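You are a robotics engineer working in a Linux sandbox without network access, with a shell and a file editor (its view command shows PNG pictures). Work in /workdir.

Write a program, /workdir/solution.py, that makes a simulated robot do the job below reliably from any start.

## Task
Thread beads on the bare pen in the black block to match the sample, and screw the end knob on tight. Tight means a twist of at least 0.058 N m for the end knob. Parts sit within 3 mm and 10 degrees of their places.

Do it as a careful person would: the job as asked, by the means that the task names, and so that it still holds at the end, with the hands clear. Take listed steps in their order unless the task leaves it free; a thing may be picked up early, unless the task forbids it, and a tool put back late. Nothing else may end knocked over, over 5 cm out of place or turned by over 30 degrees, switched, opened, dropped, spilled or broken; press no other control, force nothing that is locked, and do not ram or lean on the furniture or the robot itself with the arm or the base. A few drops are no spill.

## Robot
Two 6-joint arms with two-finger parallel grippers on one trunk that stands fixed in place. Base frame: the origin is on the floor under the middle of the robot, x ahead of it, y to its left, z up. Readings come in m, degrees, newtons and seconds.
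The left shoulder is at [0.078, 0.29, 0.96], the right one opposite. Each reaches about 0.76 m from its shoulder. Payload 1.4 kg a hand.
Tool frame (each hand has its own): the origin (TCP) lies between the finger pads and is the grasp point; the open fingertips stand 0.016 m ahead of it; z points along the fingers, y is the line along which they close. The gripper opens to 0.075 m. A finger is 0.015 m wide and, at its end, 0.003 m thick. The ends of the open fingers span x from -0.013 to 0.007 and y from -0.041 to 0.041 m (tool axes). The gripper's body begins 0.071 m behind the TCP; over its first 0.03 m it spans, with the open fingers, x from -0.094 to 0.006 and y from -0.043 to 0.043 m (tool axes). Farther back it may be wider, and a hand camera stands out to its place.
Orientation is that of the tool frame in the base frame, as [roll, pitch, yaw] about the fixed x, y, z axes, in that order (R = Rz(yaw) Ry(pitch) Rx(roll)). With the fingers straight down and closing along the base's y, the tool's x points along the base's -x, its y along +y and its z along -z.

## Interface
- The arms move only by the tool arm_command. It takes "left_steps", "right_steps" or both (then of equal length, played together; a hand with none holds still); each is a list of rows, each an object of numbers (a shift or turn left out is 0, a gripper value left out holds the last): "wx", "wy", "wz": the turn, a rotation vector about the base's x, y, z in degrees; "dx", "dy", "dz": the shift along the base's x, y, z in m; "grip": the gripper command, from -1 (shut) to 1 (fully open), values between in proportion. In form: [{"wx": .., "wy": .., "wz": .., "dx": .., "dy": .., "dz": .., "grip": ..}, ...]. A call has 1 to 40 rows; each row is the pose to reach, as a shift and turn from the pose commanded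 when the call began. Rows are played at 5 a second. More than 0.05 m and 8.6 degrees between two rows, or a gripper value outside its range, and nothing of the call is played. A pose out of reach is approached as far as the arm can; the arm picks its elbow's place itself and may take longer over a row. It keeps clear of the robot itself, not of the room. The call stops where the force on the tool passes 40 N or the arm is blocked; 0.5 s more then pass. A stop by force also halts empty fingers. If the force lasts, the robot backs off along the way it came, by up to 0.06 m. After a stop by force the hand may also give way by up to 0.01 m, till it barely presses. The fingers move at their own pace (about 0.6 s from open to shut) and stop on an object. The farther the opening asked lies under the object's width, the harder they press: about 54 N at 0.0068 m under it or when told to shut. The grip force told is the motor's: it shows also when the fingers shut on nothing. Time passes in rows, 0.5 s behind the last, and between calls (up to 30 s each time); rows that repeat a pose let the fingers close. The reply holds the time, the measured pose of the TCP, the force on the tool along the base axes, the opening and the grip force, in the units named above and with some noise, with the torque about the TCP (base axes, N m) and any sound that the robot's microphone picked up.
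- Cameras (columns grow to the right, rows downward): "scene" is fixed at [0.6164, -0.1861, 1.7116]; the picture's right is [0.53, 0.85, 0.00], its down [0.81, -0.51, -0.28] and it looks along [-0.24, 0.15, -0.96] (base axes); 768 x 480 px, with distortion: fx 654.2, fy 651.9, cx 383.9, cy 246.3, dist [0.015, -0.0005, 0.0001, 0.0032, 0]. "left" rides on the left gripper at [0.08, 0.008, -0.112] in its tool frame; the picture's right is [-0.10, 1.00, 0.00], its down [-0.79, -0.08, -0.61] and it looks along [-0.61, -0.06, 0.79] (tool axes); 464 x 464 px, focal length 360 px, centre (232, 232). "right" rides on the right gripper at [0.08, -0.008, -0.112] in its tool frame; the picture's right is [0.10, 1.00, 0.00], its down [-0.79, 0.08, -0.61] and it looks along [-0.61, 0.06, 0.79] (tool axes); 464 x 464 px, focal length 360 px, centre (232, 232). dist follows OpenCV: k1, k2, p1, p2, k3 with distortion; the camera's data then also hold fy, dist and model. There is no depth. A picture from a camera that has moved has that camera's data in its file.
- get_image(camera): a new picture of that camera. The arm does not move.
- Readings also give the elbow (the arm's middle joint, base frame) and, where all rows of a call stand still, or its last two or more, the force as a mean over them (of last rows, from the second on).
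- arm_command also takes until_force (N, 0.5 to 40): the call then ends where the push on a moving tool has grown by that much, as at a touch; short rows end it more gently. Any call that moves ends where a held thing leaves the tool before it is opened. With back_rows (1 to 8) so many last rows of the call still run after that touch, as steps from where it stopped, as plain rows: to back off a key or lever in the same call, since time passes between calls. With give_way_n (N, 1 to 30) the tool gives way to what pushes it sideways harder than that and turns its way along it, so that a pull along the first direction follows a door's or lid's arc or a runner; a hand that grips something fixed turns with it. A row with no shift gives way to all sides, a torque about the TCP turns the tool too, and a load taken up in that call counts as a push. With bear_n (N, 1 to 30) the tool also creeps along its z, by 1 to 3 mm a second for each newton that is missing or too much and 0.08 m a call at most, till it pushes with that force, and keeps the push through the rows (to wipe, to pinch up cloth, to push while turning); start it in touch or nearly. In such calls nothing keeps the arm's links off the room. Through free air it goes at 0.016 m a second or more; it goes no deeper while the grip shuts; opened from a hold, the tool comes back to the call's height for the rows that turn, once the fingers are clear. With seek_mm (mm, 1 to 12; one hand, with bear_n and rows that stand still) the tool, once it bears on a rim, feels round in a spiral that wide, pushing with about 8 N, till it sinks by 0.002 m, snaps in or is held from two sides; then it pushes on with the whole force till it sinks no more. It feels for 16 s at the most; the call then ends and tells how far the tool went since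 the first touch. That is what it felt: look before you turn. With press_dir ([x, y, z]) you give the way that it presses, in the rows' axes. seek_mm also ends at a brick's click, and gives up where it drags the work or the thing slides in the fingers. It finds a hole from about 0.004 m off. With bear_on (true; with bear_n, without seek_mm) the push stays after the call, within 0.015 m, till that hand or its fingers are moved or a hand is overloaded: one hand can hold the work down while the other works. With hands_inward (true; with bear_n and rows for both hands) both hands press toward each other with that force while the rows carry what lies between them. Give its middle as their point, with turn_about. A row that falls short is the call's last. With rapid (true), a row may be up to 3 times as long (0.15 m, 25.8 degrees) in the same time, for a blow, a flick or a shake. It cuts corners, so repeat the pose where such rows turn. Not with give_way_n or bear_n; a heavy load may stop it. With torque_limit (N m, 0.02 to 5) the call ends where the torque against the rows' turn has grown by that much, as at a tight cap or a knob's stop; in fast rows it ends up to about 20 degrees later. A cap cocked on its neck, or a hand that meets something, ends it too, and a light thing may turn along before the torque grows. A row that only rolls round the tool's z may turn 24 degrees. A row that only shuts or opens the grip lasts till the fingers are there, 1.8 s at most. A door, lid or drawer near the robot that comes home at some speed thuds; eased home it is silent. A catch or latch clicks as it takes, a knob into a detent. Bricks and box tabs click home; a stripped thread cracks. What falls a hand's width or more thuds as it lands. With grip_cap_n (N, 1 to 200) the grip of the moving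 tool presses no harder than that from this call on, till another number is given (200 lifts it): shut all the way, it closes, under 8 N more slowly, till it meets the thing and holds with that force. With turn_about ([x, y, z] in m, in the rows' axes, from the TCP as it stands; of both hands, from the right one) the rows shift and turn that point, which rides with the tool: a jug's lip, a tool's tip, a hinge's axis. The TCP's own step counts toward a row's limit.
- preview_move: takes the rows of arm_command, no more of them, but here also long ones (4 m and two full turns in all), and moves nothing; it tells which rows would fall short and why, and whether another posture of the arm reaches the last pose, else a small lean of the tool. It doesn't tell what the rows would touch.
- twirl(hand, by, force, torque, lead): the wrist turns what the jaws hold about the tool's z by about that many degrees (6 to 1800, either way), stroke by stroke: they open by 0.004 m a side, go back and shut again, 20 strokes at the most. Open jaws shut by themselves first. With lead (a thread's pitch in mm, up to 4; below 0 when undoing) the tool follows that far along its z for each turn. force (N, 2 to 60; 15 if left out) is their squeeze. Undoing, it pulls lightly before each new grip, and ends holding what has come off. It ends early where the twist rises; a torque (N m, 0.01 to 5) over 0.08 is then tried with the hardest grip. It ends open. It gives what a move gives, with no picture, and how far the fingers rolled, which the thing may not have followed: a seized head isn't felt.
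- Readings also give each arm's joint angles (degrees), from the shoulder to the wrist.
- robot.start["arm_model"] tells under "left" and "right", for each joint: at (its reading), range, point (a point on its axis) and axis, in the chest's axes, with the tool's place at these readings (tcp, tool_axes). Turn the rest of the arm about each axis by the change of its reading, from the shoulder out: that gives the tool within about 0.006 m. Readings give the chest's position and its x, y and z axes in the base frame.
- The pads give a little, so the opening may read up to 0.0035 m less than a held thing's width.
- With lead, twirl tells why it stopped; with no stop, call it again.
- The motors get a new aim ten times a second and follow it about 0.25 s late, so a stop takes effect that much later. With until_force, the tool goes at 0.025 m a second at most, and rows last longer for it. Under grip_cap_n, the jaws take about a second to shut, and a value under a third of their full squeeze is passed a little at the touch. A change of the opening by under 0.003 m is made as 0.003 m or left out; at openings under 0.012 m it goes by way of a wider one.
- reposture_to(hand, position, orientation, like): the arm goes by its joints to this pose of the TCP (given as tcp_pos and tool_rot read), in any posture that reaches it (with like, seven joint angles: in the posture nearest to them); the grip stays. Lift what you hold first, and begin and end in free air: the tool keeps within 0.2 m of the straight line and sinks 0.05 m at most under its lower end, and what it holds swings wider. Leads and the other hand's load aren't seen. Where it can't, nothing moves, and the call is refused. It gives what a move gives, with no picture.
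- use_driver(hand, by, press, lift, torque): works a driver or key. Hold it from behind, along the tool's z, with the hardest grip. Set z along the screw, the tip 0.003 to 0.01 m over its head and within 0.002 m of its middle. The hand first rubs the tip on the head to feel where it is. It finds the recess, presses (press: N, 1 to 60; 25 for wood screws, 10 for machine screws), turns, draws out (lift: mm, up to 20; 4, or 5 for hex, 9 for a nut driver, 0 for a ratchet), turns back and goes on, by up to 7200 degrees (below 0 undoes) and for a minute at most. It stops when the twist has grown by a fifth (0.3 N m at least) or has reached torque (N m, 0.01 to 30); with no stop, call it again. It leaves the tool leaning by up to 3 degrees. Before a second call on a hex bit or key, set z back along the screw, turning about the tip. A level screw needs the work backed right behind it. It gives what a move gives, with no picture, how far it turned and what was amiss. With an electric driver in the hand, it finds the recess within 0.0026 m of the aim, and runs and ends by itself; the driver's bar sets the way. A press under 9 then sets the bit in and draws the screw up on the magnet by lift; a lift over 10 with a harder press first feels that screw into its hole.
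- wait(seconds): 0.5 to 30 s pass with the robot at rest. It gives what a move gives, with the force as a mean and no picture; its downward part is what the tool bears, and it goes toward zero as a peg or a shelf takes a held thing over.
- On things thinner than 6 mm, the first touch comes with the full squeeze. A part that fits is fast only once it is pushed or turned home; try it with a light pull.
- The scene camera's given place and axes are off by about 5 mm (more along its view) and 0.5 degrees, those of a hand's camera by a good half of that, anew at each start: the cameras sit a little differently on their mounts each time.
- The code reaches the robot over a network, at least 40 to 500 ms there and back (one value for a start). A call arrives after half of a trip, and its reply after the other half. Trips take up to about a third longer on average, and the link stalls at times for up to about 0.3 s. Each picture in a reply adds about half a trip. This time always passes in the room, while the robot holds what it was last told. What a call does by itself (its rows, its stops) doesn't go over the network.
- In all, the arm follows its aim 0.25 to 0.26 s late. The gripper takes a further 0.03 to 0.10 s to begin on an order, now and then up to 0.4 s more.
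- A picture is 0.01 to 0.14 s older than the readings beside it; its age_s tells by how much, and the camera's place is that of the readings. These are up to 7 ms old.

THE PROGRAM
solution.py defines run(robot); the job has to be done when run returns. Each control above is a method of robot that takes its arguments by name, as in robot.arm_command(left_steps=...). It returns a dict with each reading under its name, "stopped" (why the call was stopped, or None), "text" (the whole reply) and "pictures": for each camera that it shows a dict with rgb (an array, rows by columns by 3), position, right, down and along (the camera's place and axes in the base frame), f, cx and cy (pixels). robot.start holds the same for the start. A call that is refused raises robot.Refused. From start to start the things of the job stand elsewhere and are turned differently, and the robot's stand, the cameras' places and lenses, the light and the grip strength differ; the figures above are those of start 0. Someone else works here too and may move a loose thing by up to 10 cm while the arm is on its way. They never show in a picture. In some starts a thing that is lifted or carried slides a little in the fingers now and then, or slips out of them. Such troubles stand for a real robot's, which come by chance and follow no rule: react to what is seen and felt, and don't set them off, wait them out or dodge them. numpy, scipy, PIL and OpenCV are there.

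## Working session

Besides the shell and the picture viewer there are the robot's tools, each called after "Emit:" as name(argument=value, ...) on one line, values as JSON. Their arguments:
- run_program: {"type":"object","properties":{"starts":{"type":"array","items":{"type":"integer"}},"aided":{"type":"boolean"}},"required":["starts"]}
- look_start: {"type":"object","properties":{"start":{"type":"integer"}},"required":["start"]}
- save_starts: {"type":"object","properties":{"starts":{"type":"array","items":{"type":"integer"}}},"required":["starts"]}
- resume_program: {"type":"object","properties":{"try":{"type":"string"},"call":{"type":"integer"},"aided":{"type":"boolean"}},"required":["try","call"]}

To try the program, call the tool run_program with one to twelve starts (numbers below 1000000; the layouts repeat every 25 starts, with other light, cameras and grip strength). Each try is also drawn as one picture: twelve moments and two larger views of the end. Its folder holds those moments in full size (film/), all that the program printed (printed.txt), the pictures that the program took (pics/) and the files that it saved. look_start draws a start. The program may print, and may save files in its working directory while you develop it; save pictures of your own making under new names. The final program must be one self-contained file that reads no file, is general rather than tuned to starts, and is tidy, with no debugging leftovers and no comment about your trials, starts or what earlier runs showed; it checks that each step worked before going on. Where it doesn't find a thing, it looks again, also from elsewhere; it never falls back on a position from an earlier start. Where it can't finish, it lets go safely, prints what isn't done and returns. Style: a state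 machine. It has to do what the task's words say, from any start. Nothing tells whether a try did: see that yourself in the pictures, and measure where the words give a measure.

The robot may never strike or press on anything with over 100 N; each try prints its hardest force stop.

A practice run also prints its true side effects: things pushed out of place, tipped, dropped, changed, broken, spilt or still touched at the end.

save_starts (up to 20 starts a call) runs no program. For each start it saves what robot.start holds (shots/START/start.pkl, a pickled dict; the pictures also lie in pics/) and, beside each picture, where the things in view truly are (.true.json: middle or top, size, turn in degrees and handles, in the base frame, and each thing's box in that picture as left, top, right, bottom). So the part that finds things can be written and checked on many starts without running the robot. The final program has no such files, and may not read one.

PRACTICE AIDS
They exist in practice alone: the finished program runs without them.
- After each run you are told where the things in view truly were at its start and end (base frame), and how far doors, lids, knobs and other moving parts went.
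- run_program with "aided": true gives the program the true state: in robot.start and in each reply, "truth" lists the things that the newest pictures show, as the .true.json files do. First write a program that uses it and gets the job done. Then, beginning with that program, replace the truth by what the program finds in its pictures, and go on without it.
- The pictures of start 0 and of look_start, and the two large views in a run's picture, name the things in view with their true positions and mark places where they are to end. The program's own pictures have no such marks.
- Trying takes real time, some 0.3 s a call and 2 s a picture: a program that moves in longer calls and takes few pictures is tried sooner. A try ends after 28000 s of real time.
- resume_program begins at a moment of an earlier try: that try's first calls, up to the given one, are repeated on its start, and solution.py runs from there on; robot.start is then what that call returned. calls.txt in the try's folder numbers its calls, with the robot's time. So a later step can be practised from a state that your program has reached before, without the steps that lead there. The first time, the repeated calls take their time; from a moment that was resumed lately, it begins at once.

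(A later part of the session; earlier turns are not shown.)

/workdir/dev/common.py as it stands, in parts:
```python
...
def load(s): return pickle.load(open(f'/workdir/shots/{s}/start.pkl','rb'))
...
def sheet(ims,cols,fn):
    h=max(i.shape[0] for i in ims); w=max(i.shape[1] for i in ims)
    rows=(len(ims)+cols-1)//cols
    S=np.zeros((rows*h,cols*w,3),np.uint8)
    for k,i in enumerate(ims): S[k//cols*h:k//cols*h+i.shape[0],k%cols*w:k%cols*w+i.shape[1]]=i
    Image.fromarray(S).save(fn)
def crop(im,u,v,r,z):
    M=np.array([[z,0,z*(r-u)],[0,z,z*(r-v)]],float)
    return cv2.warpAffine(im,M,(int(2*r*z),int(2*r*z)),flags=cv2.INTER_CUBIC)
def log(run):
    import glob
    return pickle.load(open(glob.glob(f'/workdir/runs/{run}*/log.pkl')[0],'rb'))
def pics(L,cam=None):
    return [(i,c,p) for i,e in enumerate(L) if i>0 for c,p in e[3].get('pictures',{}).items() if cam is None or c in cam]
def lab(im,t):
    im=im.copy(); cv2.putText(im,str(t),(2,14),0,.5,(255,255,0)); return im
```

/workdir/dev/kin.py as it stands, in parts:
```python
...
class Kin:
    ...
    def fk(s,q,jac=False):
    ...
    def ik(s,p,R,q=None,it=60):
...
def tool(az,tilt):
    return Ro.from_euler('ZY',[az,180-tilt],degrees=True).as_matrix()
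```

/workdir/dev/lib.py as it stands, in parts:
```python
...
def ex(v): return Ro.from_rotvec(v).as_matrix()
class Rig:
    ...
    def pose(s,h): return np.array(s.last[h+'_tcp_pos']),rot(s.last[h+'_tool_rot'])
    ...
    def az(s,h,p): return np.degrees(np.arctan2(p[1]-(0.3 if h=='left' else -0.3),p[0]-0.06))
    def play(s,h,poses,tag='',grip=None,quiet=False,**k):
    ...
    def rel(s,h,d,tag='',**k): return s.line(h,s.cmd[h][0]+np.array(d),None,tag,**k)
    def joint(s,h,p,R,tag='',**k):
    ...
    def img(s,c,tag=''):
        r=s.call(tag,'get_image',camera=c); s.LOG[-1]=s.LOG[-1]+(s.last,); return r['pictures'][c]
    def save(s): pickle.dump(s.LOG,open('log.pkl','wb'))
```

```bash
cd /workdir; cat >> dev/an9.py <<'E'
      if mode=='full':
        OUT=globals().setdefault('OUT',{}); OUT[s,h]=x.copy()
pickle.dump(OUT,open('dev/calx.pkl','wb'))
E
python dev/an9.py | head -30
cat > dev/mod.py <<'E'
from lib import *
class Model:
    def __init__(s,K,x): s.K=K; s.x=x
    def true(s,q):
        K=s.K; x=s.x; P0,R0,J=K.fk(q,True); ax=J[3:].T
        pts=[];R=np.eye(3);t=np.zeros(3)
        for i in range(6):
            pts.append(R@K.p[i]+t); Ri=ex(K.a[i]*(q[i]-K.q0[i])); t=R@(K.p[i]-Ri@K.p[i])+t; R=R@Ri
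        ms=[(1,(pts[1]+pts[2])/2,1.4),(2,(pts[2]+pts[3])/2,1.0),(3,pts[4],0.45),(4,pts[5],0.4),(5,P0+R0@[-0.04,0,-0.1],0.7)]
        g=np.array([sum(np.cross(c-pts[i],[0,0,-9.8*mm])@ax[i] for j,c,mm in ms if j>=i) for i in range(6)])
        mo=sum(np.cross(cc-K.p[0],[0,0,-9.8*mm]) for j,cc,mm in ms)
        P,R=K.fk(q+np.radians(x[:6]+x[12:18]*g))
        Bm=ex(np.radians(x[21:24])+mo*np.pi/180*x[30])
        return K.p[0]+Bm@(P-K.p[0])+x[18:21]*1e-3, Bm@R
    def read(s,P,R,q):
        p,r=np.array(P,float),R.copy()
        for _ in range(4):
            q,e=s.K.ik(p,r,q,100); a,b=s.true(q); p=p+P-a; r=R@b.T@r
        return p,r
E
cat > solution.py <<'E'
import sys; sys.path.insert(0,'/workdir/dev')
from mod import *
np.set_printoptions(precision=1,suppress=True)
def run(robot):
    G=Rig(robot)
    try: go(G)
    finally: G.save()
def tr(G,name):
    for t in G.truth:
        if t['name'].startswith(name): print('      ',t['name'],t['centre'],t['yaw'],t['tilt'])
def go(G):
    X=pickle.load(open('/workdir/dev/calx.pkl','rb')); h='right'; M=Model(G.K[h],X[13,h])
    pen=G.T['bare pen'].copy(); pen[2]=0.898
    G.joint('left',[0.28,0.3,1.0],tool(0,5),'park')
    b=G.T['purple round bead'].copy(); b[2]=0.747; az=G.az(h,b); R=tool(az,35); z=np.array([0,0,1.])
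    u=np.array([np.cos(np.radians(az)),np.sin(np.radians(az)),0])
    corner=R@[0.005,0,0.016]
    def to(P,R,tag,j=False,**k):
        p,r=M.read(P,R,G.q(h)); (G.joint if j else G.line)(h,p,r,tag,**k); print('      true err',(M.true(G.q(h))[0]-P)*1e3)
    P=b-corner-0.0015*u; P[2]=0.742-corner[2]
    to(P+0.06*z,R,'above',j=True,grip=0.0); G.img(h); tr(G,'purple')
    to(P+0.015*z,R,'near'); G.img(h); tr(G,'purple')
    for k in range(6):
        e=P-M.true(G.q(h))[0]
        if np.linalg.norm(e)<0.0012: break
        G.rel(h,e*0.8,'fix',v=0.005); print('      true err',(M.true(G.q(h))[0]-P)*1e3); G.img(h); tr(G,'purple')
    G.rel(h,[0,0,0],'shut',grip=-1,hold=4); G.img(h); tr(G,'purple'); G.img('scene')
    G.rel(h,[0,0,0.05],'lift'); G.img(h); tr(G,'purple')
    G.rel(h,[0,0,0.14],'lift'); G.img(h); tr(G,'purple')
    off=M.true(G.q(h)); off=off[1].T@(G.T['purple round bead']-off[0]); print('off',off*1e3)
    R=tool(G.az(h,pen),35)
    to(pen+0.03*z-R@off,R,'pen',j=True); G.img(h); tr(G,'purple')
E
```

```text
13 left mad 0.28 q [-0.03  0.35 -0.12  2.74 -0.75  1.53] t [ 3.03  1.85 -5.52  0.04 -0.31 -0.13] 
      s [0.05 0.03 0.49 1.15 0.58] b [13.39  2.48 -0.5   0.24 -0.81  0.  ] play [-0.17 -0.04 -0.01 -0.03 -0.08 -0.05] bs [-0.01]
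13 left mad 0.28 q [ 0.04 -0.16  0.1   2.77 -0.76  1.53] t [ 3.57  1.78 -6.17  0.03 -0.39 -0.14] 
      s [0.02 0.02 0.42 0.88 1.35] b [15.9   3.97  0.92  0.   -0.   -0.  ] play [-0.17 -0.04 -0.01 -0.03 -0.08 -0.04] bs [0.03]
13 right mad 0.28 q [-0.06  0.49 -0.21 -3.09  0.23  1.61] t [ 1.68 -4.32  3.04  0.02 -0.15 -0.01] 
      s [ 0.16 -0.01  0.32  1.05  2.21] b [-13.28  -0.34  -2.77   0.15  -1.08  -0.01] play [-0.13 -0.   -0.02 -0.02 -0.06 -0.04] bs [-0.13]
13 right mad 0.29 q [-0.05  0.04 -0.05 -3.03  0.21  1.61] t [ 2.47 -4.37  1.76  0.01 -0.24 -0.02] 
      s [ 0.13 -0.02  0.2   0.58  2.42] b [-10.64  -0.67   2.33  -0.    -0.    -0.  ] play [-0.13 -0.   -0.02 -0.01 -0.06 -0.04] bs [-0.09]
10 left mad 0.24 q [-0.75  0.29 -0.22 -1.64 -3.2   2.13] t [ 1.43 -0.34  2.37 -0.21 -0.08 -0.06] 
      s [0.14 0.04 0.19 0.62 0.57] b [-6.05  4.85 -0.63  0.57 -0.7   0.08] play [-0.16 -0.02 -0.   -0.02 -0.06 -0.06] bs [-0.11]
10 left mad 0.26 q [-0.78 -0.04 -0.15 -1.62 -3.21  2.11] t [ 2.08 -0.52  1.7  -0.23 -0.17 -0.07] 
      s [0.13 0.04 0.11 0.29 0.75] b [-4.15  7.54 -1.2   0.   -0.    0.  ] play [-0.16 -0.02 -0.01 -0.01 -0.06 -0.06] bs [-0.1]
10 right mad 0.26 q [ 0.16  0.28  0.15  0.85  0.2  -3.42] t [ 2.38 -4.7  -2.01 -0.05 -0.4  -0.03] 
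      s [0.07 0.   0.35 0.89 0.24] b [ 6.36  1.4  -2.53 -0.07 -0.88  0.02] play [-0.17 -0.04 -0.01 -0.01 -0.07 -0.02] bs [-0.02]
10 right mad 0.27 q [ 0.24 -0.24  0.31  0.93  0.19 -3.45] t [ 3.27 -4.56 -2.75 -0.03 -0.51 -0.01] 
      s [ 0.03 -0.01  0.27  0.5   0.52] b [ 8.55  0.02 -0.21 -0.   -0.    0.  ] play [-0.17 -0.04 -0.01 -0.01 -0.07 -0.02] bs [0.01]
6 left mad 0.27 q [0.68 0.48 0.22 2.94 2.26 0.97] t [-3.2  -0.15  0.46  0.02 -0.07  0.12] 
      s [ 0.06 -0.01  0.5   1.18  1.13] b [14.89  0.32 -1.52 -0.12 -0.92 -0.08] play [-0.17 -0.05 -0.01 -0.03 -0.06 -0.03] bs [-0.03]
6 left mad 0.29 q [0.79 0.15 0.28 3.   2.27 0.94] t [-2.6  -0.12 -0.35  0.03 -0.16  0.11] 
      s [ 0.04 -0.01  0.4   0.87  1.33] b [17.55  0.52  2.3   0.   -0.   -0.  ] play [-0.17 -0.05 -0.01 -0.03 -0.06 -0.03] bs [-0.]
6 right mad 0.32 q [-1.27  0.79  0.31  3.07 -3.61  1.95] t [-1.29 -0.67 -0.07 -0.01 -0.08  0.01] 
      s [ 0.03 -0.05  0.54  1.74 -0.29] b [13.56 -2.8  -3.79  0.04 -1.58 -0.14] play [-0.18 -0.03 -0.02 -0.03 -0.07 -0.05] bs [0.01]
6 right mad 0.34 q [-1.35 -0.17  0.65  3.22 -3.64  1.94] t [-0.48 -0.42 -1.64  0.04 -0.19 -0.  ] 
      s [-0.03 -0.06  0.41  1.15  0.04] b [18.19 -3.59  0.35 -0.   -0.   -0.  ] play [-0.18 -0.02 -0.03 -0.03 -0.07 -0.04] bs [0.08]
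```

Emit:
run_program(starts=[13], aided=true)

```text
start 13: the program ran to its end; ended at 21 s after 20 calls; force stops 0; side effects: bp bead2 is still touched; picture: runs/009_start13/film.png
truly, at the start (base frame, m): gold spacer bead middle [0.578, -0.008, 0.744], turned -93.0 degrees; purple round bead middle [0.381, -0.073, 0.747], turned 55.0 degrees; white faceted bead middle [0.43, -0.034, 0.745], turned 94.0 degrees; pink melon bead middle [0.623, -0.112, 0.748], turned 12.0 degrees; teal round bead middle [0.389, 0.025, 0.747], turned 72.0 degrees; gold spacer bead middle [0.461, 0.037, 0.744], turned 102.0 degrees; end knob middle [0.326, -0.06, 0.748], turned -46.0 degrees; pin board middle [0.479, -0.17, 0.747], turned -90.0 degrees; bare pen middle [0.511, -0.04, 0.822], turned -90.0 degrees; blue faceted bead middle [0.505, -0.17, 0.755], turned -90.0 degrees; pin board middle [0.479, 0.09, 0.747], turned -90.0 degrees; pen block middle [0.511, -0.04, 0.764], turned -90.0 degrees; yellow round bead middle [0.557, 0.09, 0.757], turned -90.0 degrees; sliding lid middle [0.466, 0.362, 0.749], turned 0.0 degrees; sample stand middle [0.64, 0.119, 0.823], turned -73.0 degrees
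truly, at the end (base frame, m): gold spacer bead middle [0.578, -0.008, 0.744], turned -93.0 degrees; purple round bead middle [0.508, -0.036, 0.93], turned 51.0 degrees; white faceted bead middle [0.43, -0.034, 0.745], turned 94.0 degrees; pink melon bead middle [0.623, -0.112, 0.748], turned 12.0 degrees; teal round bead middle [0.389, 0.025, 0.747], turned 72.0 degrees; gold spacer bead middle [0.461, 0.037, 0.744], turned 102.0 degrees; end knob middle [0.326, -0.06, 0.748], turned -46.0 degrees; bare pen middle [0.511, -0.04, 0.822], turned -90.0 degrees; pen block middle [0.511, -0.04, 0.764], turned -90.0 degrees; blue faceted bead middle [0.505, -0.17, 0.755], turned -90.0 degrees; yellow round bead middle [0.557, 0.09, 0.757], turned -90.0 degrees; pin board middle [0.479, 0.09, 0.747], turned -90.0 degrees; pin board middle [0.479, -0.17, 0.747], turned -90.0 degrees; sample stand middle [0.64, 0.119, 0.823], turned -73.0 degrees; sliding lid middle [0.466, 0.362, 0.749], turned 0.0 degrees; wooden bead case middle [0.526, 0.58, 0.761], turned -90.0 degrees
  1 park     l t=2.3 p=[280.6 299.4 999.9] e=[ 0.6 -0.6 -0.1] er=[0.4 0.5 0. ] F=[3.4, -1.2, 1.3] T=[-0.01, 0.03, 0.07] w=0.0750 g=0.1
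  2 above    r t=5.1 p=[381.3 -82.6 817.9] e=[ 2.7 -0.2  5.7] er=[ 0.5 -0.6 -0.7] F=[1.6, 0.6, 2.2] T=[-0.01, 0.09, -0.07] w=0.0380 g=0.2
      true err [2.3 0.1 5.6]
       purple round bead [0.381, -0.073, 0.747] 55.0 0
  4 near     r t=6.7 p=[381.2 -82.4 772.6] e=[ 3.  -0.1  5.2] er=[ 0.3 -0.6 -0.7] F=[-0.7, -1.2, 2.6] T=[-0.03, 0.07, -0.1] w=0.0380 g=0.1
      true err [ 2.4 -0.3  5. ]
       purple round bead [0.381, -0.073, 0.747] 55.0 0
  6 fix      r t=8.7 p=[379.7 -82.4 756.2] e=[ 3.4 -0.4  4.8] er=[ 0.3 -0.5 -0.6] F=[0.7, -0.1, 1.9] T=[-0.04, 0.03, -0.04] w=0.0380 g=0.1
      true err [ 1.5 -0.5  3.7]
       purple round bead [0.381, -0.073, 0.747] 55.0 0
  8 fix      r t=10.0 p=[378.4 -81.8 753.4] e=[ 3.3 -0.1  4.9] er=[ 0.3 -0.6 -0.4] F=[0.0, 0.7, 2.2] T=[-0.05, 0.04, -0.05] w=0.0380 g=0.0
      true err [0.6 0.6 1.4]
       purple round bead [0.381, -0.073, 0.747] 55.0 0
 10 fix      r t=11.4 p=[378.1 -82.2 751.8] e=[ 3.5 -0.1  4.4] er=[ 0.3 -0.6 -0.4] F=[0.9, 0.7, 2.3] T=[-0.02, 0.06, -0.06] w=0.0380 g=0.2
      true err [-0.7  0.  -1. ]
       purple round bead [0.381, -0.073, 0.747] 55.0 0
 12 shut     r t=13.8 p=[377.7 -81.8 751.7] e=[3.1 0.3 4.3] er=[ 0.3 -0.6 -0.3] F=[0.7, -0.6, 1.3] T=[-0.02, 0.03, 0.0] w=0.0151 g=55.2
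       purple round bead [0.381, -0.074, 0.747] 55.0 1
 15 lift     r t=16.0 p=[372.8 -85.7 791.3] e=[-1.8 -3.6 -6.1] er=[-0.4  0.6 -0.3] F=[-0.7, -0.6, -2.3] T=[0.06, -0.04, -0.03] w=0.0151 g=55.3
       purple round bead [0.376, -0.078, 0.786] 55.0 2
 17 lift     r t=18.4 p=[373.6 -85.2 930.3] e=[-1.  -3.1 -7.1] er=[-0.6  0.7 -0.1] F=[-1.6, -1.5, -4.3] T=[0.08, -0.08, 0.05] w=0.0151 g=55.0
       purple round bead [0.375, -0.076, 0.926] 56.0 2
off [ 0.3 -1.  12.4]
 19 pen      r t=20.9 p=[507.4 -45.6 935.2] e=[-1.5  1.5  3. ] er=[ 0.1 -0.2  0.1] F=[-7.0, -3.7, -2.3] T=[-0.07, -0.05, -0.02] w=0.0151 g=55.2
      true err [-1.8  1.7  3.4]
       purple round bead [0.508, -0.036, 0.93] 51.0 1
```

```bash
cd /workdir; cat runs/009_start13/calls.txt | cut -c1-150; python -c "
import sys; sys.path.insert(0,'dev')
from common import *
L=log('009'); P=pics(L,['right'])
sheet([lab(p['rgb'][::-1,::-1],i) for i,c,p in P[1:]],4,'dev/a.png')
sheet([lab(crop(p['rgb'],232,200,55,4)[::-1,::-1],i) for i,c,p in P[1:]],4,'dev/b.png')
"
```

```text
1 2.3 s arm_command
2 5.1 s arm_command
3 5.4 s get_image
4 6.7 s arm_command
5 7.0 s get_image
6 8.7 s arm_command
7 8.9 s get_image
8 10.0 s arm_command
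9 10.3 s get_image
10 11.4 s arm_command
11 11.7 s get_image
12 13.8 s arm_command
13 14.1 s get_image
14 14.4 s get_image
15 16.0 s arm_command
16 16.3 s get_image
17 18.4 s arm_command
18 18.7 s get_image
19 20.9 s arm_command
20 21.2 s get_image
```

View /workdir/dev/a.png

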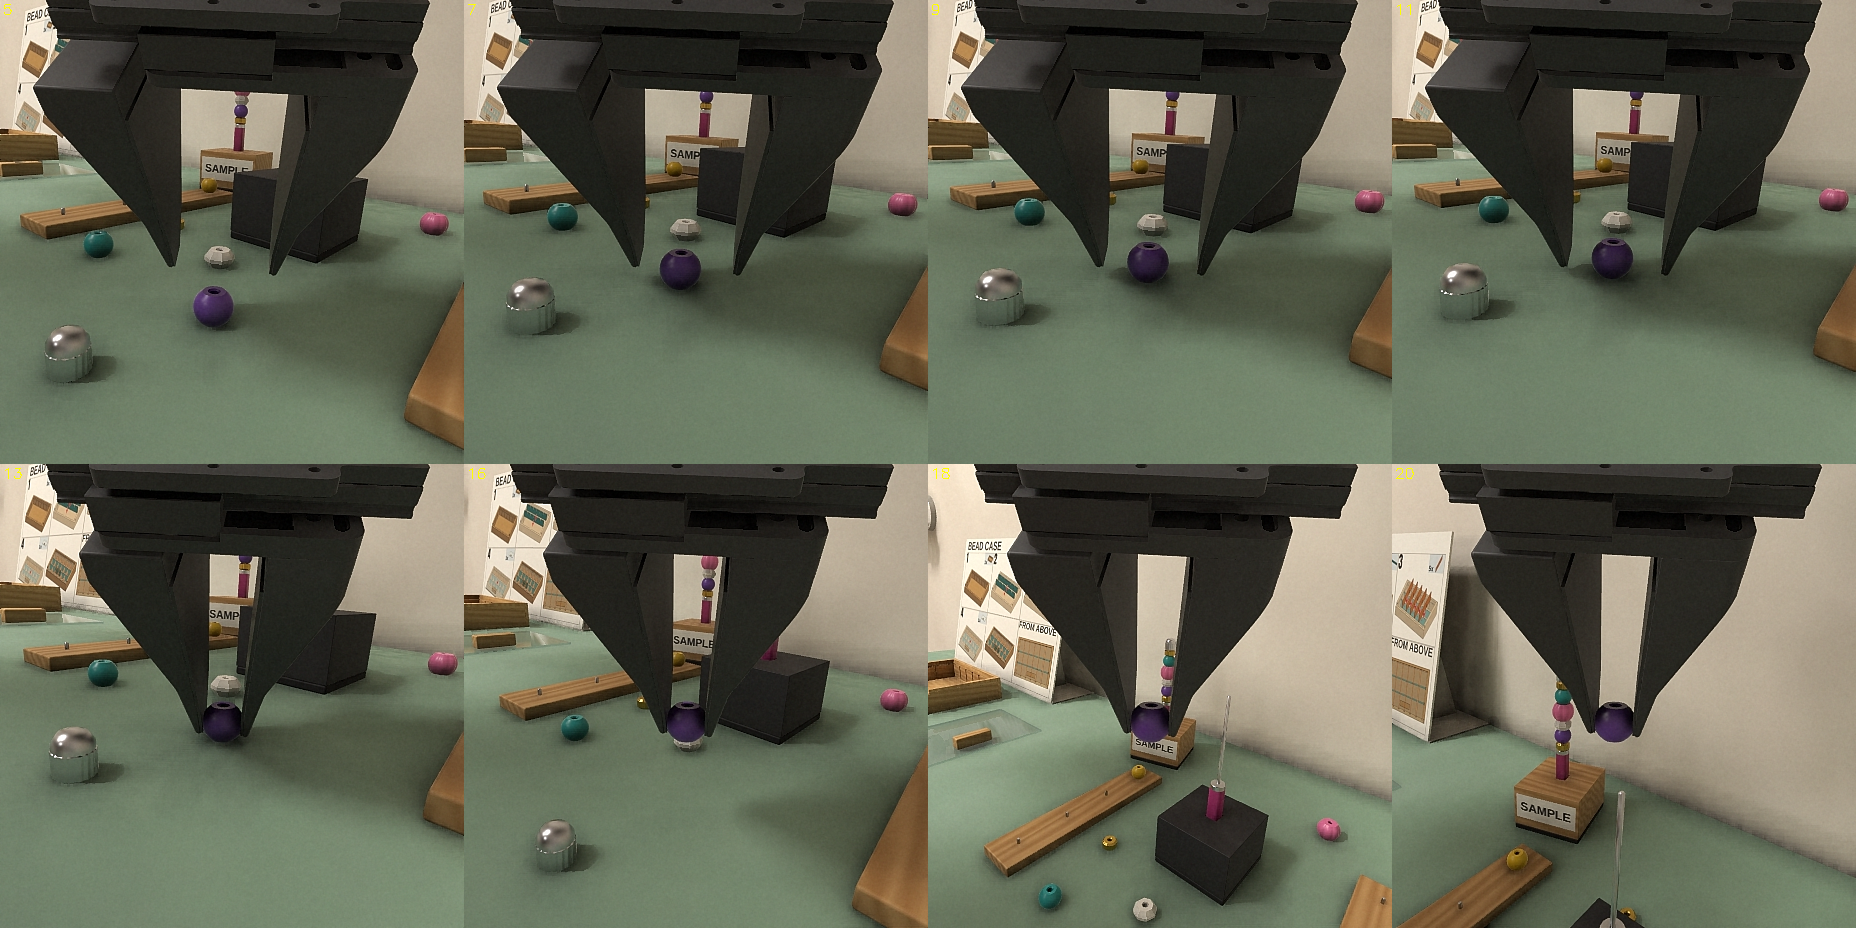

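View /workdir/dev/b.png

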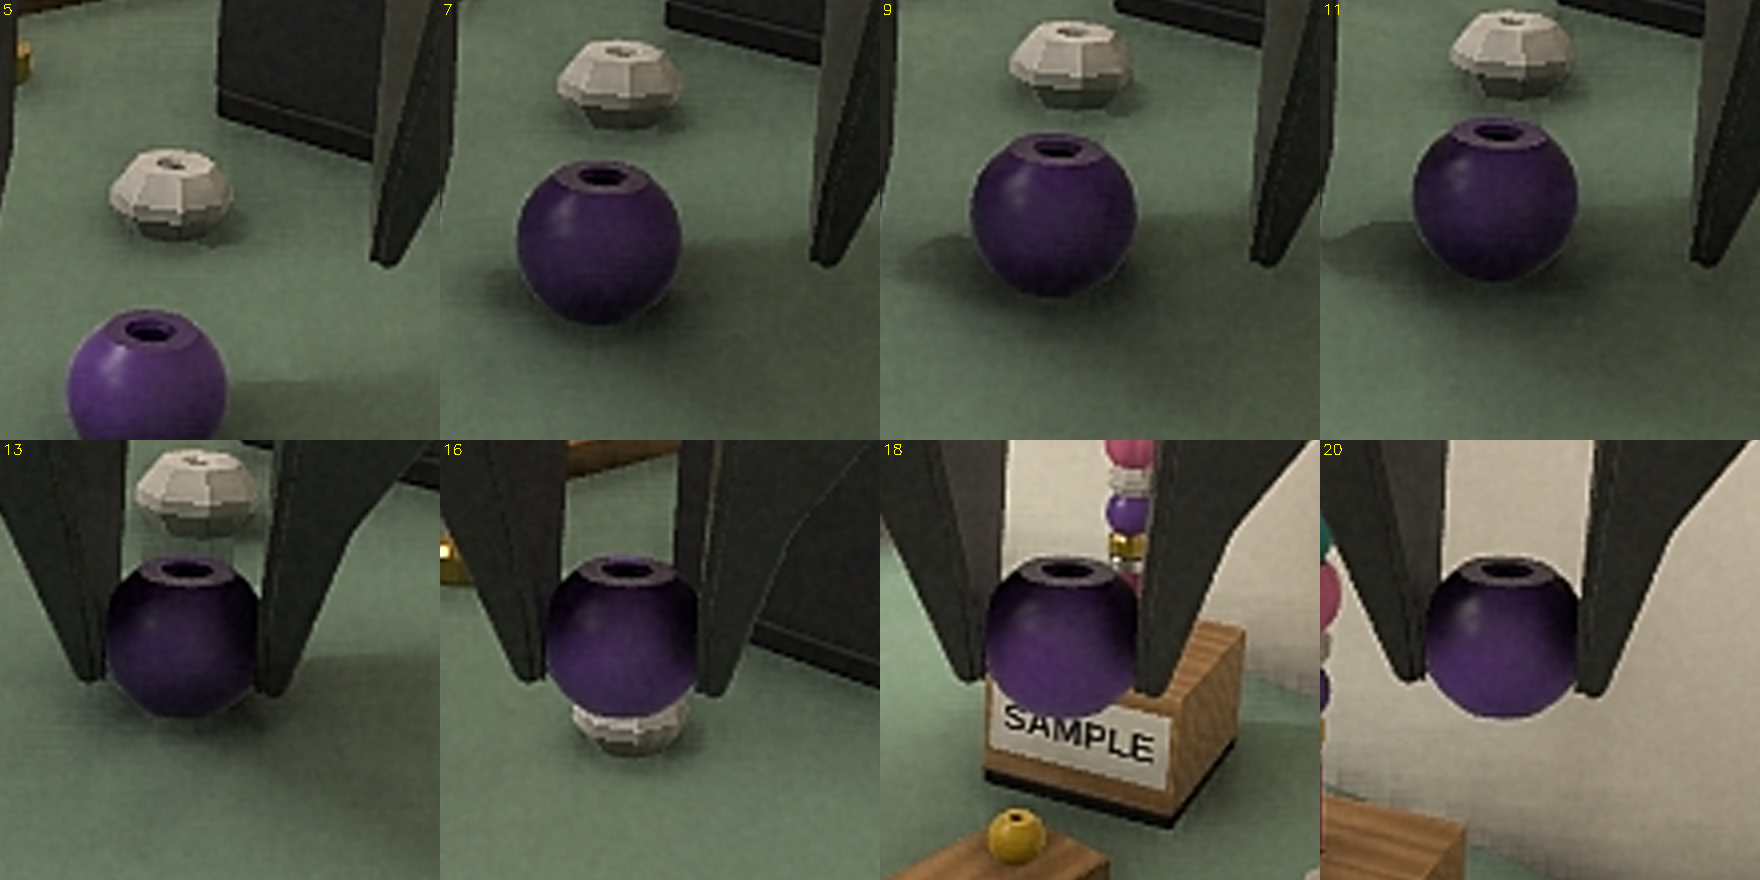

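```bash
cd /workdir; cat > solution.py <<'E'
import sys; sys.path.insert(0,'/workdir/dev')
from mod import *
np.set_printoptions(precision=1,suppress=True)
def run(robot):
    G=Rig(robot,pickle.load(open('/workdir/shots/13/start.pkl','rb'))['arm_model'])
    try: go(G)
    finally: G.save()
def tr(G,*names):
    print('      ',[(t['name'][:6],t['centre'],t['yaw'],t['tilt']) for t in G.truth if t['name'].startswith(names)])
def go(G):
    X=pickle.load(open('/workdir/dev/calx.pkl','rb')); h='right'; M=Model(G.K[h],X[13,h])
    pen=np.array([0.511,-0.04,0.898]); az=G.az(h,pen); z=np.array([0,0,1.])
    u=np.array([np.cos(np.radians(az)),np.sin(np.radians(az)),0]); v=np.cross(z,u)
    G.img(h); P,R=M.true(G.q(h)); off=R.T@(G.T['purple round bead']-P); print(off*1e3)
    def bead():
        P,R=M.true(G.q(h)); return P+R@off
    def place(T):
        d=0.02*z+0.01*v-0.015*u; p,R=G.cmd[h]; p=p+T-bead()
        for k in range(5):
            G.play(h,[(p+d*1.3,R)]*2+[(p+d*(1-k/4),R) for k in range(5)],quiet=True); e=T-bead()
            if np.linalg.norm(e[:2])<0.0005 and abs(e[2])<0.0015: break
            p=p+e
        print('   placed',k,(bead()-pen)*1e3)
    for du,dv,mode in [(0,0,'plain'),(1.5,0,'plain'),(-1.5,0,'plain'),(3,0,'seek'),(-3,0,'seek'),(0,3,'seek')]:
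        print('---',du,dv,mode)
        place(pen+0.011*z+(du*u+dv*v)*1e-3); G.img(h); tr(G,'purple','bare','pen b')
        if mode=='plain': G.rel(h,[0,0,-0.02],'down',v=0.002,until_force=6)
        else:
            G.play(h,[G.cmd[h]]*3,'seek',bear_n=8,seek_mm=5,press_dir=[0,0,-1])
        print('      bead',(bead()-pen)*1e3); G.img(h); tr(G,'purple','bare','pen b')
        G.cmd[h]=(G.pose(h)[0],G.cmd[h][1])
        G.rel(h,[0,0,pen[2]+0.035-bead()[2]],'up',v=0.01); G.img(h); tr(G,'purple','bare','pen b')
E
```

```text
(no output)
```

Emit:
resume_program(try="009_start13", call=19, aided=true)

```text
start 13: the program ran to its end; ended at 136 s after 53 calls; force stops 0; side effects: bp bead2 is still touched; picture: runs/010_start13/film.png
truly, at the start (base frame, m): gold spacer bead middle [0.578, -0.008, 0.744], turned -93.0 degrees; purple round bead middle [0.381, -0.073, 0.747], turned 55.0 degrees; white faceted bead middle [0.43, -0.034, 0.745], turned 94.0 degrees; pink melon bead middle [0.623, -0.112, 0.748], turned 12.0 degrees; teal round bead middle [0.389, 0.025, 0.747], turned 72.0 degrees; gold spacer bead middle [0.461, 0.037, 0.744], turned 102.0 degrees; end knob middle [0.326, -0.06, 0.748], turned -46.0 degrees; pin board middle [0.479, -0.17, 0.747], turned -90.0 degrees; bare pen middle [0.511, -0.04, 0.822], turned -90.0 degrees; blue faceted bead middle [0.505, -0.17, 0.755], turned -90.0 degrees; pin board middle [0.479, 0.09, 0.747], turned -90.0 degrees; pen block middle [0.511, -0.04, 0.764], turned -90.0 degrees; yellow round bead middle [0.557, 0.09, 0.757], turned -90.0 degrees; sliding lid middle [0.466, 0.362, 0.749], turned 0.0 degrees; sample stand middle [0.64, 0.119, 0.823], turned -73.0 degrees
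truly, at the end (base frame, m): gold spacer bead middle [0.578, -0.008, 0.744], turned -93.0 degrees; purple round bead middle [0.512, -0.038, 0.909], turned 50.0 degrees; white faceted bead middle [0.43, -0.034, 0.745], turned 94.0 degrees; pink melon bead middle [0.623, -0.112, 0.748], turned 12.0 degrees; teal round bead middle [0.389, 0.025, 0.747], turned 72.0 degrees; gold spacer bead middle [0.461, 0.037, 0.744], turned 102.0 degrees; end knob middle [0.326, -0.06, 0.748], turned -46.0 degrees; bare pen middle [0.51, -0.041, 0.822], turned -90.0 degrees; pen block middle [0.511, -0.04, 0.764], turned -90.0 degrees; blue faceted bead middle [0.505, -0.17, 0.755], turned -90.0 degrees; yellow round bead middle [0.557, 0.09, 0.757], turned -90.0 degrees; pin board middle [0.479, -0.17, 0.747], turned -90.0 degrees; pin board middle [0.479, 0.09, 0.747], turned -90.0 degrees; sample stand middle [0.64, 0.119, 0.823], turned -73.0 degrees; sliding lid middle [0.466, 0.362, 0.749], turned 0.0 degrees; wooden bead case middle [0.526, 0.58, 0.761], turned -90.0 degrees
', [0.513, -0.041, 0.914], 50.0, 2), ('bare p', [0.51, -0.041, 0.822], -90.0, 2), ('pen bl', [0.511, -0.04, 0.764], -90.0, 0)]
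--- 3 0 seek
   placed 4 [ 3.2  2.  11.5]
       [('purple', [0.514, -0.038, 0.91], 50.0, 2), ('bare p', [0.51, -0.041, 0.822], -90.0, 2), ('pen bl', [0.511, -0.04, 0.764], -90.0, 0)]
 35 seek     r t=87.7 p=[518.5 -45.6 841.5] e=[ -0.5  -1.  -81.5] er=[ 0.2 -0.6  0. ] F=[-0.4, 0.1, 1.1] T=[-0.06, 0.02, -0.02] w=0.0151 g=54.9
      bead [  9.8   3.2 -61.8]
       [('purple', [0.52, -0.037, 0.837], 50.0, 1), ('bare p', [0.51, -0.041, 0.822], -90.0, 2), ('pen bl', [0.511, -0.04, 0.764], -90.0, 0)]
 37 up       r t=90.9 p=[516.2 -48.2 915.8] e=[ -2.3  -2.6 -22.5] er=[-0.7  1.2  0. ] F=[-0.7, 1.2, -2.8] T=[-0.01, -0.08, -0.03] w=0.0151 g=54.8
       [('purple', [0.517, -0.039, 0.91], 50.0, 3), ('bare p', [0.51, -0.041, 0.822], -90.0, 2), ('pen bl', [0.511, -0.04, 0.764], -90.0, 0)]
--- -3 0 seek
   placed 2 [-2.4 -1.9 11.4]
       [('purple', [0.509, -0.042, 0.91], 50.0, 2), ('bare p', [0.51, -0.041, 0.822], -90.0, 2), ('pen bl', [0.511, -0.04, 0.764], -90.0, 0)]
 43 seek     r t=111.2 p=[516.9 -48.2 843.4] e=[  3.1   1.  -78.7] er=[ 0.5 -1.2 -0. ] F=[-0.1, 0.9, 1.2] T=[-0.1, 0.05, -0.04] w=0.0151 g=54.8
      bead [  8.    0.9 -59.3]
       [('purple', [0.519, -0.04, 0.839], 50.0, 1), ('bare p', [0.51, -0.041, 0.822], -90.0, 2), ('pen bl', [0.511, -0.04, 0.764], -90.0, 0)]
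 45 up       r t=114.5 p=[511.2 -52.5 915.3] e=[ -5.7  -4.3 -22.4] er=[-0.9  1.2  0.1] F=[-5.6, -3.6, -2.8] T=[-0.01, -0.1, -0.02] w=0.0151 g=55.1
       [('purple', [0.513, -0.045, 0.91], 50.0, 3), ('bare p', [0.51, -0.041, 0.822], -90.0, 2), ('pen bl', [0.511, -0.04, 0.764], -90.0, 0)]
--- 0 3 seek
   placed 1 [-1.6  2.4 11.2]
       [('purple', [0.509, -0.038, 0.909], 50.0, 2), ('bare p', [0.51, -0.041, 0.822], -90.0, 2), ('pen bl', [0.511, -0.04, 0.764], -90.0, 0)]
 50 seek     r t=132.5 p=[515.3 -43.9 842. ] e=[ -2.5  -0.4 -81. ] er=[ 0.4 -0.7  0.1] F=[-0.5, -0.1, 0.6] T=[-0.09, 0.07, -0.06] w=0.0151 g=54.1
      bead [  6.6   5.3 -60.7]
       [('purple', [0.517, -0.035, 0.837], 50.0, 1), ('bare p', [0.51, -0.041, 0.822], -90.0, 2), ('pen bl', [0.511, -0.04, 0.764], -90.0, 0)]
 52 up       r t=135.8 p=[511.4 -46.8 915.7] e=[ -3.9  -2.9 -22. ] er=[-0.7  1.2  0.1] F=[0.7, 0.5, -2.5] T=[0.01, -0.07, -0.04] w=0.0151 g=54.9
       [('purple', [0.512, -0.038, 0.909], 50.0, 3), ('bare p', [0.51, -0.041, 0.822], -90.0, 2), ('pen bl', [0.511, -0.04, 0.764], -90.0, 0)]
```

```bash
cd /workdir; cat runs/010_start13/printed.txt | cut -c1-220; python -c "
import sys; sys.path.insert(0,'dev')
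from common import *
L=log('010'); P=pics(L,['right'])
sheet([lab(crop(p['rgb'],232,170,75,2)[::-1,::-1],i) for i,c,p in P[1:]],6,'dev/b.png')
print([e[3]['text'] for e in L if e[0]=='seek'][0])
"
```

```text
[ 1.1  1.5 13.6]
--- 0 0 plain
   placed 4 [ 0.4 -0.3 11.4]
       [('purple', [0.511, -0.041, 0.91], 50.0, 2), ('bare p', [0.511, -0.04, 0.822], -90.0, 0), ('pen bl', [0.511, -0.04, 0.764], -90.0, 0)]
   !! 8 down stopped in row 4 (right hand): the force on the tool changed by as much as was asked; the commanded pose now lies on the row's line, as far along as the tool got ["stopped in row 4 (right hand): the force on
  8 down     r t=34.4 p=[512.9 -48.2 913.8] e=[0. 0. 0.] er=[0. 0. 0.] F=[-3.0, -1.4, -1.2] T=[-0.01, -0.01, -0.02] w=0.0151 g=56.0
      bead [ 3.2  0.9 10.2]
       [('purple', [0.514, -0.039, 0.909], 50.0, 1), ('bare p', [0.511, -0.04, 0.822], -90.0, 0), ('pen bl', [0.511, -0.04, 0.764], -90.0, 0)]
 10 up       r t=36.2 p=[513.  -48.7 932.6] e=[ 0.1 -0.5 -6. ] er=[-0.4  0.5  0.2] F=[-9.1, -3.5, -3.7] T=[0.01, -0.09, -0.05] w=0.0151 g=55.2
       [('purple', [0.514, -0.039, 0.929], 50.0, 2), ('bare p', [0.511, -0.04, 0.822], -90.0, 0), ('pen bl', [0.511, -0.04, 0.764], -90.0, 0)]
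--- 1.5 0 plain
   placed 3 [ 1.   1.1 11.9]
       [('purple', [0.512, -0.039, 0.91], 50.0, 2), ('bare p', [0.511, -0.04, 0.822], -90.0, 0), ('pen bl', [0.511, -0.04, 0.764], -90.0, 0)]
 17 down     r t=48.7 p=[516.6 -46.9 902.9] e=[2.8 0.8 9.9] er=[ 0.3 -0.7  0. ] F=[1.0, 0.9, 1.4] T=[-0.06, 0.06, -0.02] w=0.0151 g=55.6
      bead [ 7.1  2.1 -0.4]
       [('purple', [0.518, -0.038, 0.898], 50.0, 1), ('bare p', [0.51, -0.04, 0.822], -90.0, 1), ('pen bl', [0.511, -0.04, 0.764], -90.0, 0)]
 19 up       r t=50.7 p=[514.5 -48.6 921.9] e=[ -2.1  -1.7 -16.4] er=[-0.3  0.5  0. ] F=[-2.4, -1.2, -1.8] T=[0.03, -0.04, -0.05] w=0.0151 g=55.3
       [('purple', [0.515, -0.039, 0.916], 50.0, 2), ('bare p', [0.51, -0.041, 0.822], -90.0, 2), ('pen bl', [0.511, -0.04, 0.764], -90.0, 0)]
--- -1.5 0 plain
   placed 2 [-1.  -1.1 11.6]
       [('purple', [0.51, -0.041, 0.91], 50.0, 2), ('bare p', [0.51, -0.041, 0.822], -90.0, 2), ('pen bl', [0.511, -0.04, 0.764], -90.0, 0)]
 25 down     r t=61.1 p=[515.  -47.5 903.1] e=[ 1.1  0.8 -0.2] er=[ 0.5 -1.   0. ] F=[1.2, 1.6, 2.4] T=[-0.04, 0.07, -0.07] w=0.0151 g=55.7
      bead [6.  1.6 0.6]
       [('purple', [0.516, -0.038, 0.898], 50.0, 1), ('bare p', [0.51, -0.041, 0.822], -90.0, 2), ('pen bl', [0.511, -0.04, 0.764], -90.0, 0)]
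 27 up       r t=63.1 p=[511.8 -49.7 920. ] e=[ -3.2  -2.2 -17.5] er=[-0.4  0.6  0. ] F=[-2.9, -0.6, -1.9] T=[0.05, -0.08, -0.06] w=0.0151 g=54.7
       [('purple', [0.513, -0.041, 0.914], 50.0, 2), ('bare p', [0.51, -0.041, 0.822], -90.0, 2), ('pen bl', [0.511, -0.04, 0.764], -90.0, 0)]
--- 3 0 seek
   placed 4 [ 3.2  2.  11.5]
       [('purple', [0.514, -0.038, 0.91], 50.0, 2), ('bare p', [0.51, -0.041, 0.822], -90.0, 2), ('pen bl', [0.511, -0.04, 0.764], -90.0, 0)]
 35 seek     r t=87.7 p=[518.5 -45.6 841.5] e=[ -0.5  -1.  -81.5] er=[ 0.2 -0.6  0. ] F=[-0.4, 0.1, 1.1] T=[-0.06, 0.02, -0.02] w=0.0151 g=54.9
      bead [  9.8   3.2 -61.8]
       [('purple', [0.52, -0.037, 0.837], 50.0, 1), ('bare p', [0.51, -0.041, 0.822], -90.0, 2), ('pen bl', [0.511, -0.04, 0.764], -90.0, 0)]
 37 up       r t=90.9 p=[516.2 -48.2 915.8] e=[ -2.3  -2.6 -22.5] er=[-0.7  1.2  0. ] F=[-0.7, 1.2, -2.8] T=[-0.01, -0.08, -0.03] w=0.0151 g=54.8
       [('purple', [0.517, -0.039, 0.91], 50.0, 3), ('bare p', [0.51, -0.041, 0.822], -90.0, 2), ('pen bl', [0.511, -0.04, 0.764], -90.0, 0)]
--- -3 0 seek
   placed 2 [-2.4 -1.9 11.4]
       [('purple', [0.509, -0.042, 0.91], 50.0, 2), ('bare p', [0.51, -0.041, 0.822], -90.0, 2), ('pen bl', [0.511, -0.04, 0.764], -90.0, 0)]
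 43 seek     r t=111.2 p=[516.9 -48.2 843.4] e=[  3.1   1.  -78.7] er=[ 0.5 -1.2 -0. ] F=[-0.1, 0.9, 1.2] T=[-0.1, 0.05, -0.04] w=0.0151 g=54.8
      bead [  8.    0.9 -59.3]
       [('purple', [0.519, -0.04, 0.839], 50.0, 1), ('bare p', [0.51, -0.041, 0.822], -90.0, 2), ('pen bl', [0.511, -0.04, 0.764], -90.0, 0)]
 45 up       r t=114.5 p=[511.2 -52.5 915.3] e=[ -5.7  -4.3 -22.4] er=[-0.9  1.2  0.1] F=[-5.6, -3.6, -2.8] T=[-0.01, -0.1, -0.02] w=0.0151 g=55.1
       [('purple', [0.513, -0.045, 0.91], 50.0, 3), ('bare p', [0.51, -0.041, 0.822], -90.0, 2), ('pen bl', [0.511, -0.04, 0.764], -90.0, 0)]
--- 0 3 seek
   placed 1 [-1.6  2.4 11.2]
       [('purple', [0.509, -0.038, 0.909], 50.0, 2), ('bare p', [0.51, -0.041, 0.822], -90.0, 2), ('pen bl', [0.511, -0.04, 0.764], -90.0, 0)]
 50 seek     r t=132.5 p=[515.3 -43.9 842. ] e=[ -2.5  -0.4 -81. ] er=[ 0.4 -0.7  0.1] F=[-0.5, -0.1, 0.6] T=[-0.09, 0.07, -0.06] w=0.0151 g=54.1
      bead [  6.6   5.3 -60.7]
       [('purple', [0.517, -0.035, 0.837], 50.0, 1), ('bare p', [0.51, -0.041, 0.822], -90.0, 2), ('pen bl', [0.511, -0.04, 0.764], -90.0, 0)]
 52 up       r t=135.8 p=[511.4 -46.8 915.7] e=[ -3.9  -2.9 -22. ] er=[-0.7  1.2  0.1] F=[0.7, 0.5, -2.5] T=[0.01, -0.07, -0.04] w=0.0151 g=54.9
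       [('purple', [0.512, -0.038, 0.909], 50.0, 3), ('bare p', [0.51, -0.041, 0.822], -90.0, 2), ('pen bl', [0.511, -0.04, 0.764], -90.0, 0)]
clock: 87.7
left_tcp_pos: [0.2798, 0.3, 0.9993]
left_tool_rot: [179.6, 4.4, -179.9]
left_contact_force: [0.4, -0.3, -0.7]
left_mean force: [-0.02, -0.14, -0.01]
left_ft_torque: [0.01, -0.02, -0.03]
left_gripper_width: 0.075
left_grasp_force: 0.1
left_joint angles: [0.2, -5.7, 0.0, 105.0, 76.3, 90.4, 0.4]
left_elbow: [0.054, 0.3001, 1.2231]
right_tcp_pos: [0.5185, -0.0456, 0.8415]
right_tool_rot: [-179.4, 32.4, -148.5]
right_contact_force: [-0.4, 0.1, 1.1]
right_mean force: [-0.14, 0.52, 2.19]
right_ft_torque: [-0.06, 0.02, -0.02]
right_gripper_width: 0.0151
right_grasp_force: 54.9
right_joint angles: [28.9, 42.0, 0.0, 82.2, 23.4, 89.2, -2.1]
right_elbow: [0.232, -0.2051, 1.156]
right joints allow a turn about the tool's z of: [120.0, -120.0]
chest position: [0.0, -0.0001, 0.9599]
chest axes: [[1.0, 0.0, 0.0], [0.0, 1.0, 0.0], [0.0, 0.0, 1.0]]
head pan, tilt: [0.5, 60.2]
```

View /workdir/dev/b.png

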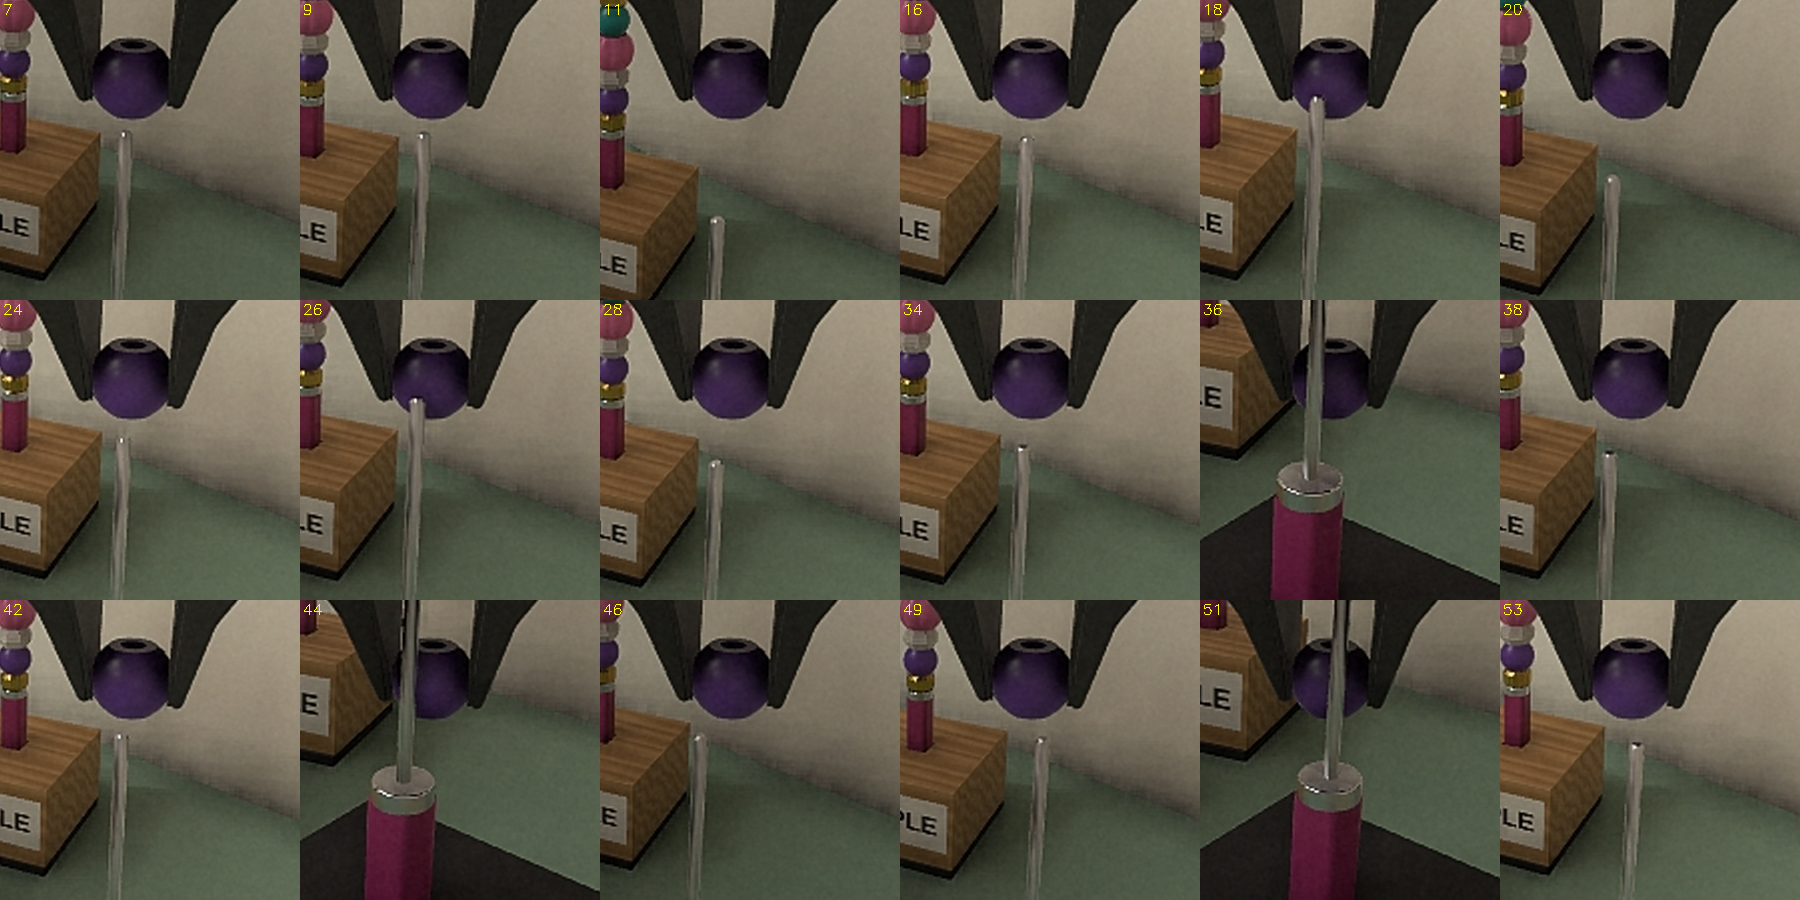

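```bash
cd /workdir; cat >> dev/mod.py <<'E'
Z=np.array([0,0,1.])
def uv(az): 
    u=np.array([np.cos(np.radians(az)),np.sin(np.radians(az)),0]); return u,np.cross(Z,u)
def tr(G,*names):
    print('      ',[(t['name'][:6],t['centre'],t['yaw'],t['tilt']) for t in G.truth if t['name'].startswith(names)])
class Ex:
    def __init__(s,G,h,start=13):
        X=pickle.load(open('/workdir/dev/calx.pkl','rb')); s.G=G; s.h=h; s.M=Model(G.K[h],X[start,h]); s.K=G.K[h]; s.off=np.zeros(3)
    def true(s): return s.M.true(s.G.q(s.h))
    def pt(s):
        P,R=s.true(); return P+R@s.off
    def to(s,P,R,tag,j=False,**k):
        G=s.G; p,r=s.M.read(P-R@s.off,R,G.q(s.h)); return (G.joint if j else G.line)(s.h,p,r,tag,**k)
    def pick(s,b,tilt,az=None,zc=0.742,ahead=0.0015):
        G=s.G; h=s.h; az=G.az(h,b) if az is None else az; R=tool(az,tilt); u,v=uv(az)
        s.off=np.array([0.005,0,0.016]); P=b-ahead*u; P[2]=zc
        s.to(P+0.06*Z,R,'above',j=True,grip=0.0,quiet=True); s.to(P+0.015*Z,R,'near',quiet=True)
        for k in range(6):
            e=P-s.pt()
            if np.linalg.norm(e)<0.0012: break
            G.rel(h,e*0.8,'fix',v=0.005,quiet=True)
        print('   pick err',(s.pt()-P)*1e3); G.img(h)
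        G.rel(h,[0,0,0],'shut',grip=-1,hold=4); G.img(h)
        P,R=s.true(); s.off=R.T@(b-P); s.off[1]=0; print('   off',s.off*1e3)
        G.rel(h,[0,0,0.19],'lift',quiet=True); G.img(h)
    def slope(s):
        q=s.G.q(s.h).copy(); a=s.pt(); q[1]+=0.01; P,R=s.M.true(q); d=P+R@s.off-a; return d/-d[2]
    def land(s,T,gap=0.007,tol=0.0006):
        G=s.G; h=s.h; u,v=uv(G.az(h,T)); d=0.02*Z+0.01*v; p,R=G.cmd[h]; p=p+T+gap*Z-s.pt()
        for k in range(8):
            G.play(h,[(p+d*1.3,R)]*2+[(p+d*(1-k/4),R) for k in range(5)],quiet=True); b=s.pt(); hit=b+s.slope()*(b[2]-T[2]); e=T-hit
            print('      land',e*1e3,(b[2]-T[2])*1e3)
            if np.linalg.norm(e[:2])<tol and abs(b[2]-T[2]-gap)<0.004: break
            p=p+e*0.9+Z*(T[2]+gap-b[2])*0.7
    def arc(s,deg,n=4,tag='arc',**k):
        G=s.G; h=s.h; q=G.q(h); P,R=G.pose(h); P0,R0=s.K.fk(q); rows=[]
        for i in range(n+1):
            a,b=s.K.fk(q+np.radians([0,deg*i/n,0,0,0,0])); rows.append((P+a-P0,b@R0.T@R))
        r=G.play(h,rows,tag,**k); print('      dq',np.round(np.degrees(G.q(h)-q),2).tolist()); return r
E
cat > solution.py <<'E'
import sys; sys.path.insert(0,'/workdir/dev')
from mod import *
np.set_printoptions(precision=1,suppress=True)
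def run(robot):
    G=Rig(robot)
    try: go(G)
    finally: G.save()
def go(G):
    h='right'; E=Ex(G,h); pen=np.array([0.511,-0.04,0.898])
    O=Ex(G,'left'); az=G.az('left',pen)-10; u,v=uv(az)
    O.to(pen-0.09*u+0.06*Z,tool(az,30),'obs',j=True)
    b=G.T['end knob'].copy(); b[2]=0.74
    E.pick(b,40); tr(G,'end')
    E.to(pen+0.04*Z,tool(G.az(h,pen),40),'pen',j=True)
    E.land(pen); G.img(h); G.img('left'); tr(G,'end','bare')
    for k in range(3):
        E.arc(1.3); print('      pt',(E.pt()-pen)*1e3); G.img(h); G.img('left'); tr(G,'end','bare')
E
```

```text
(no output)
```

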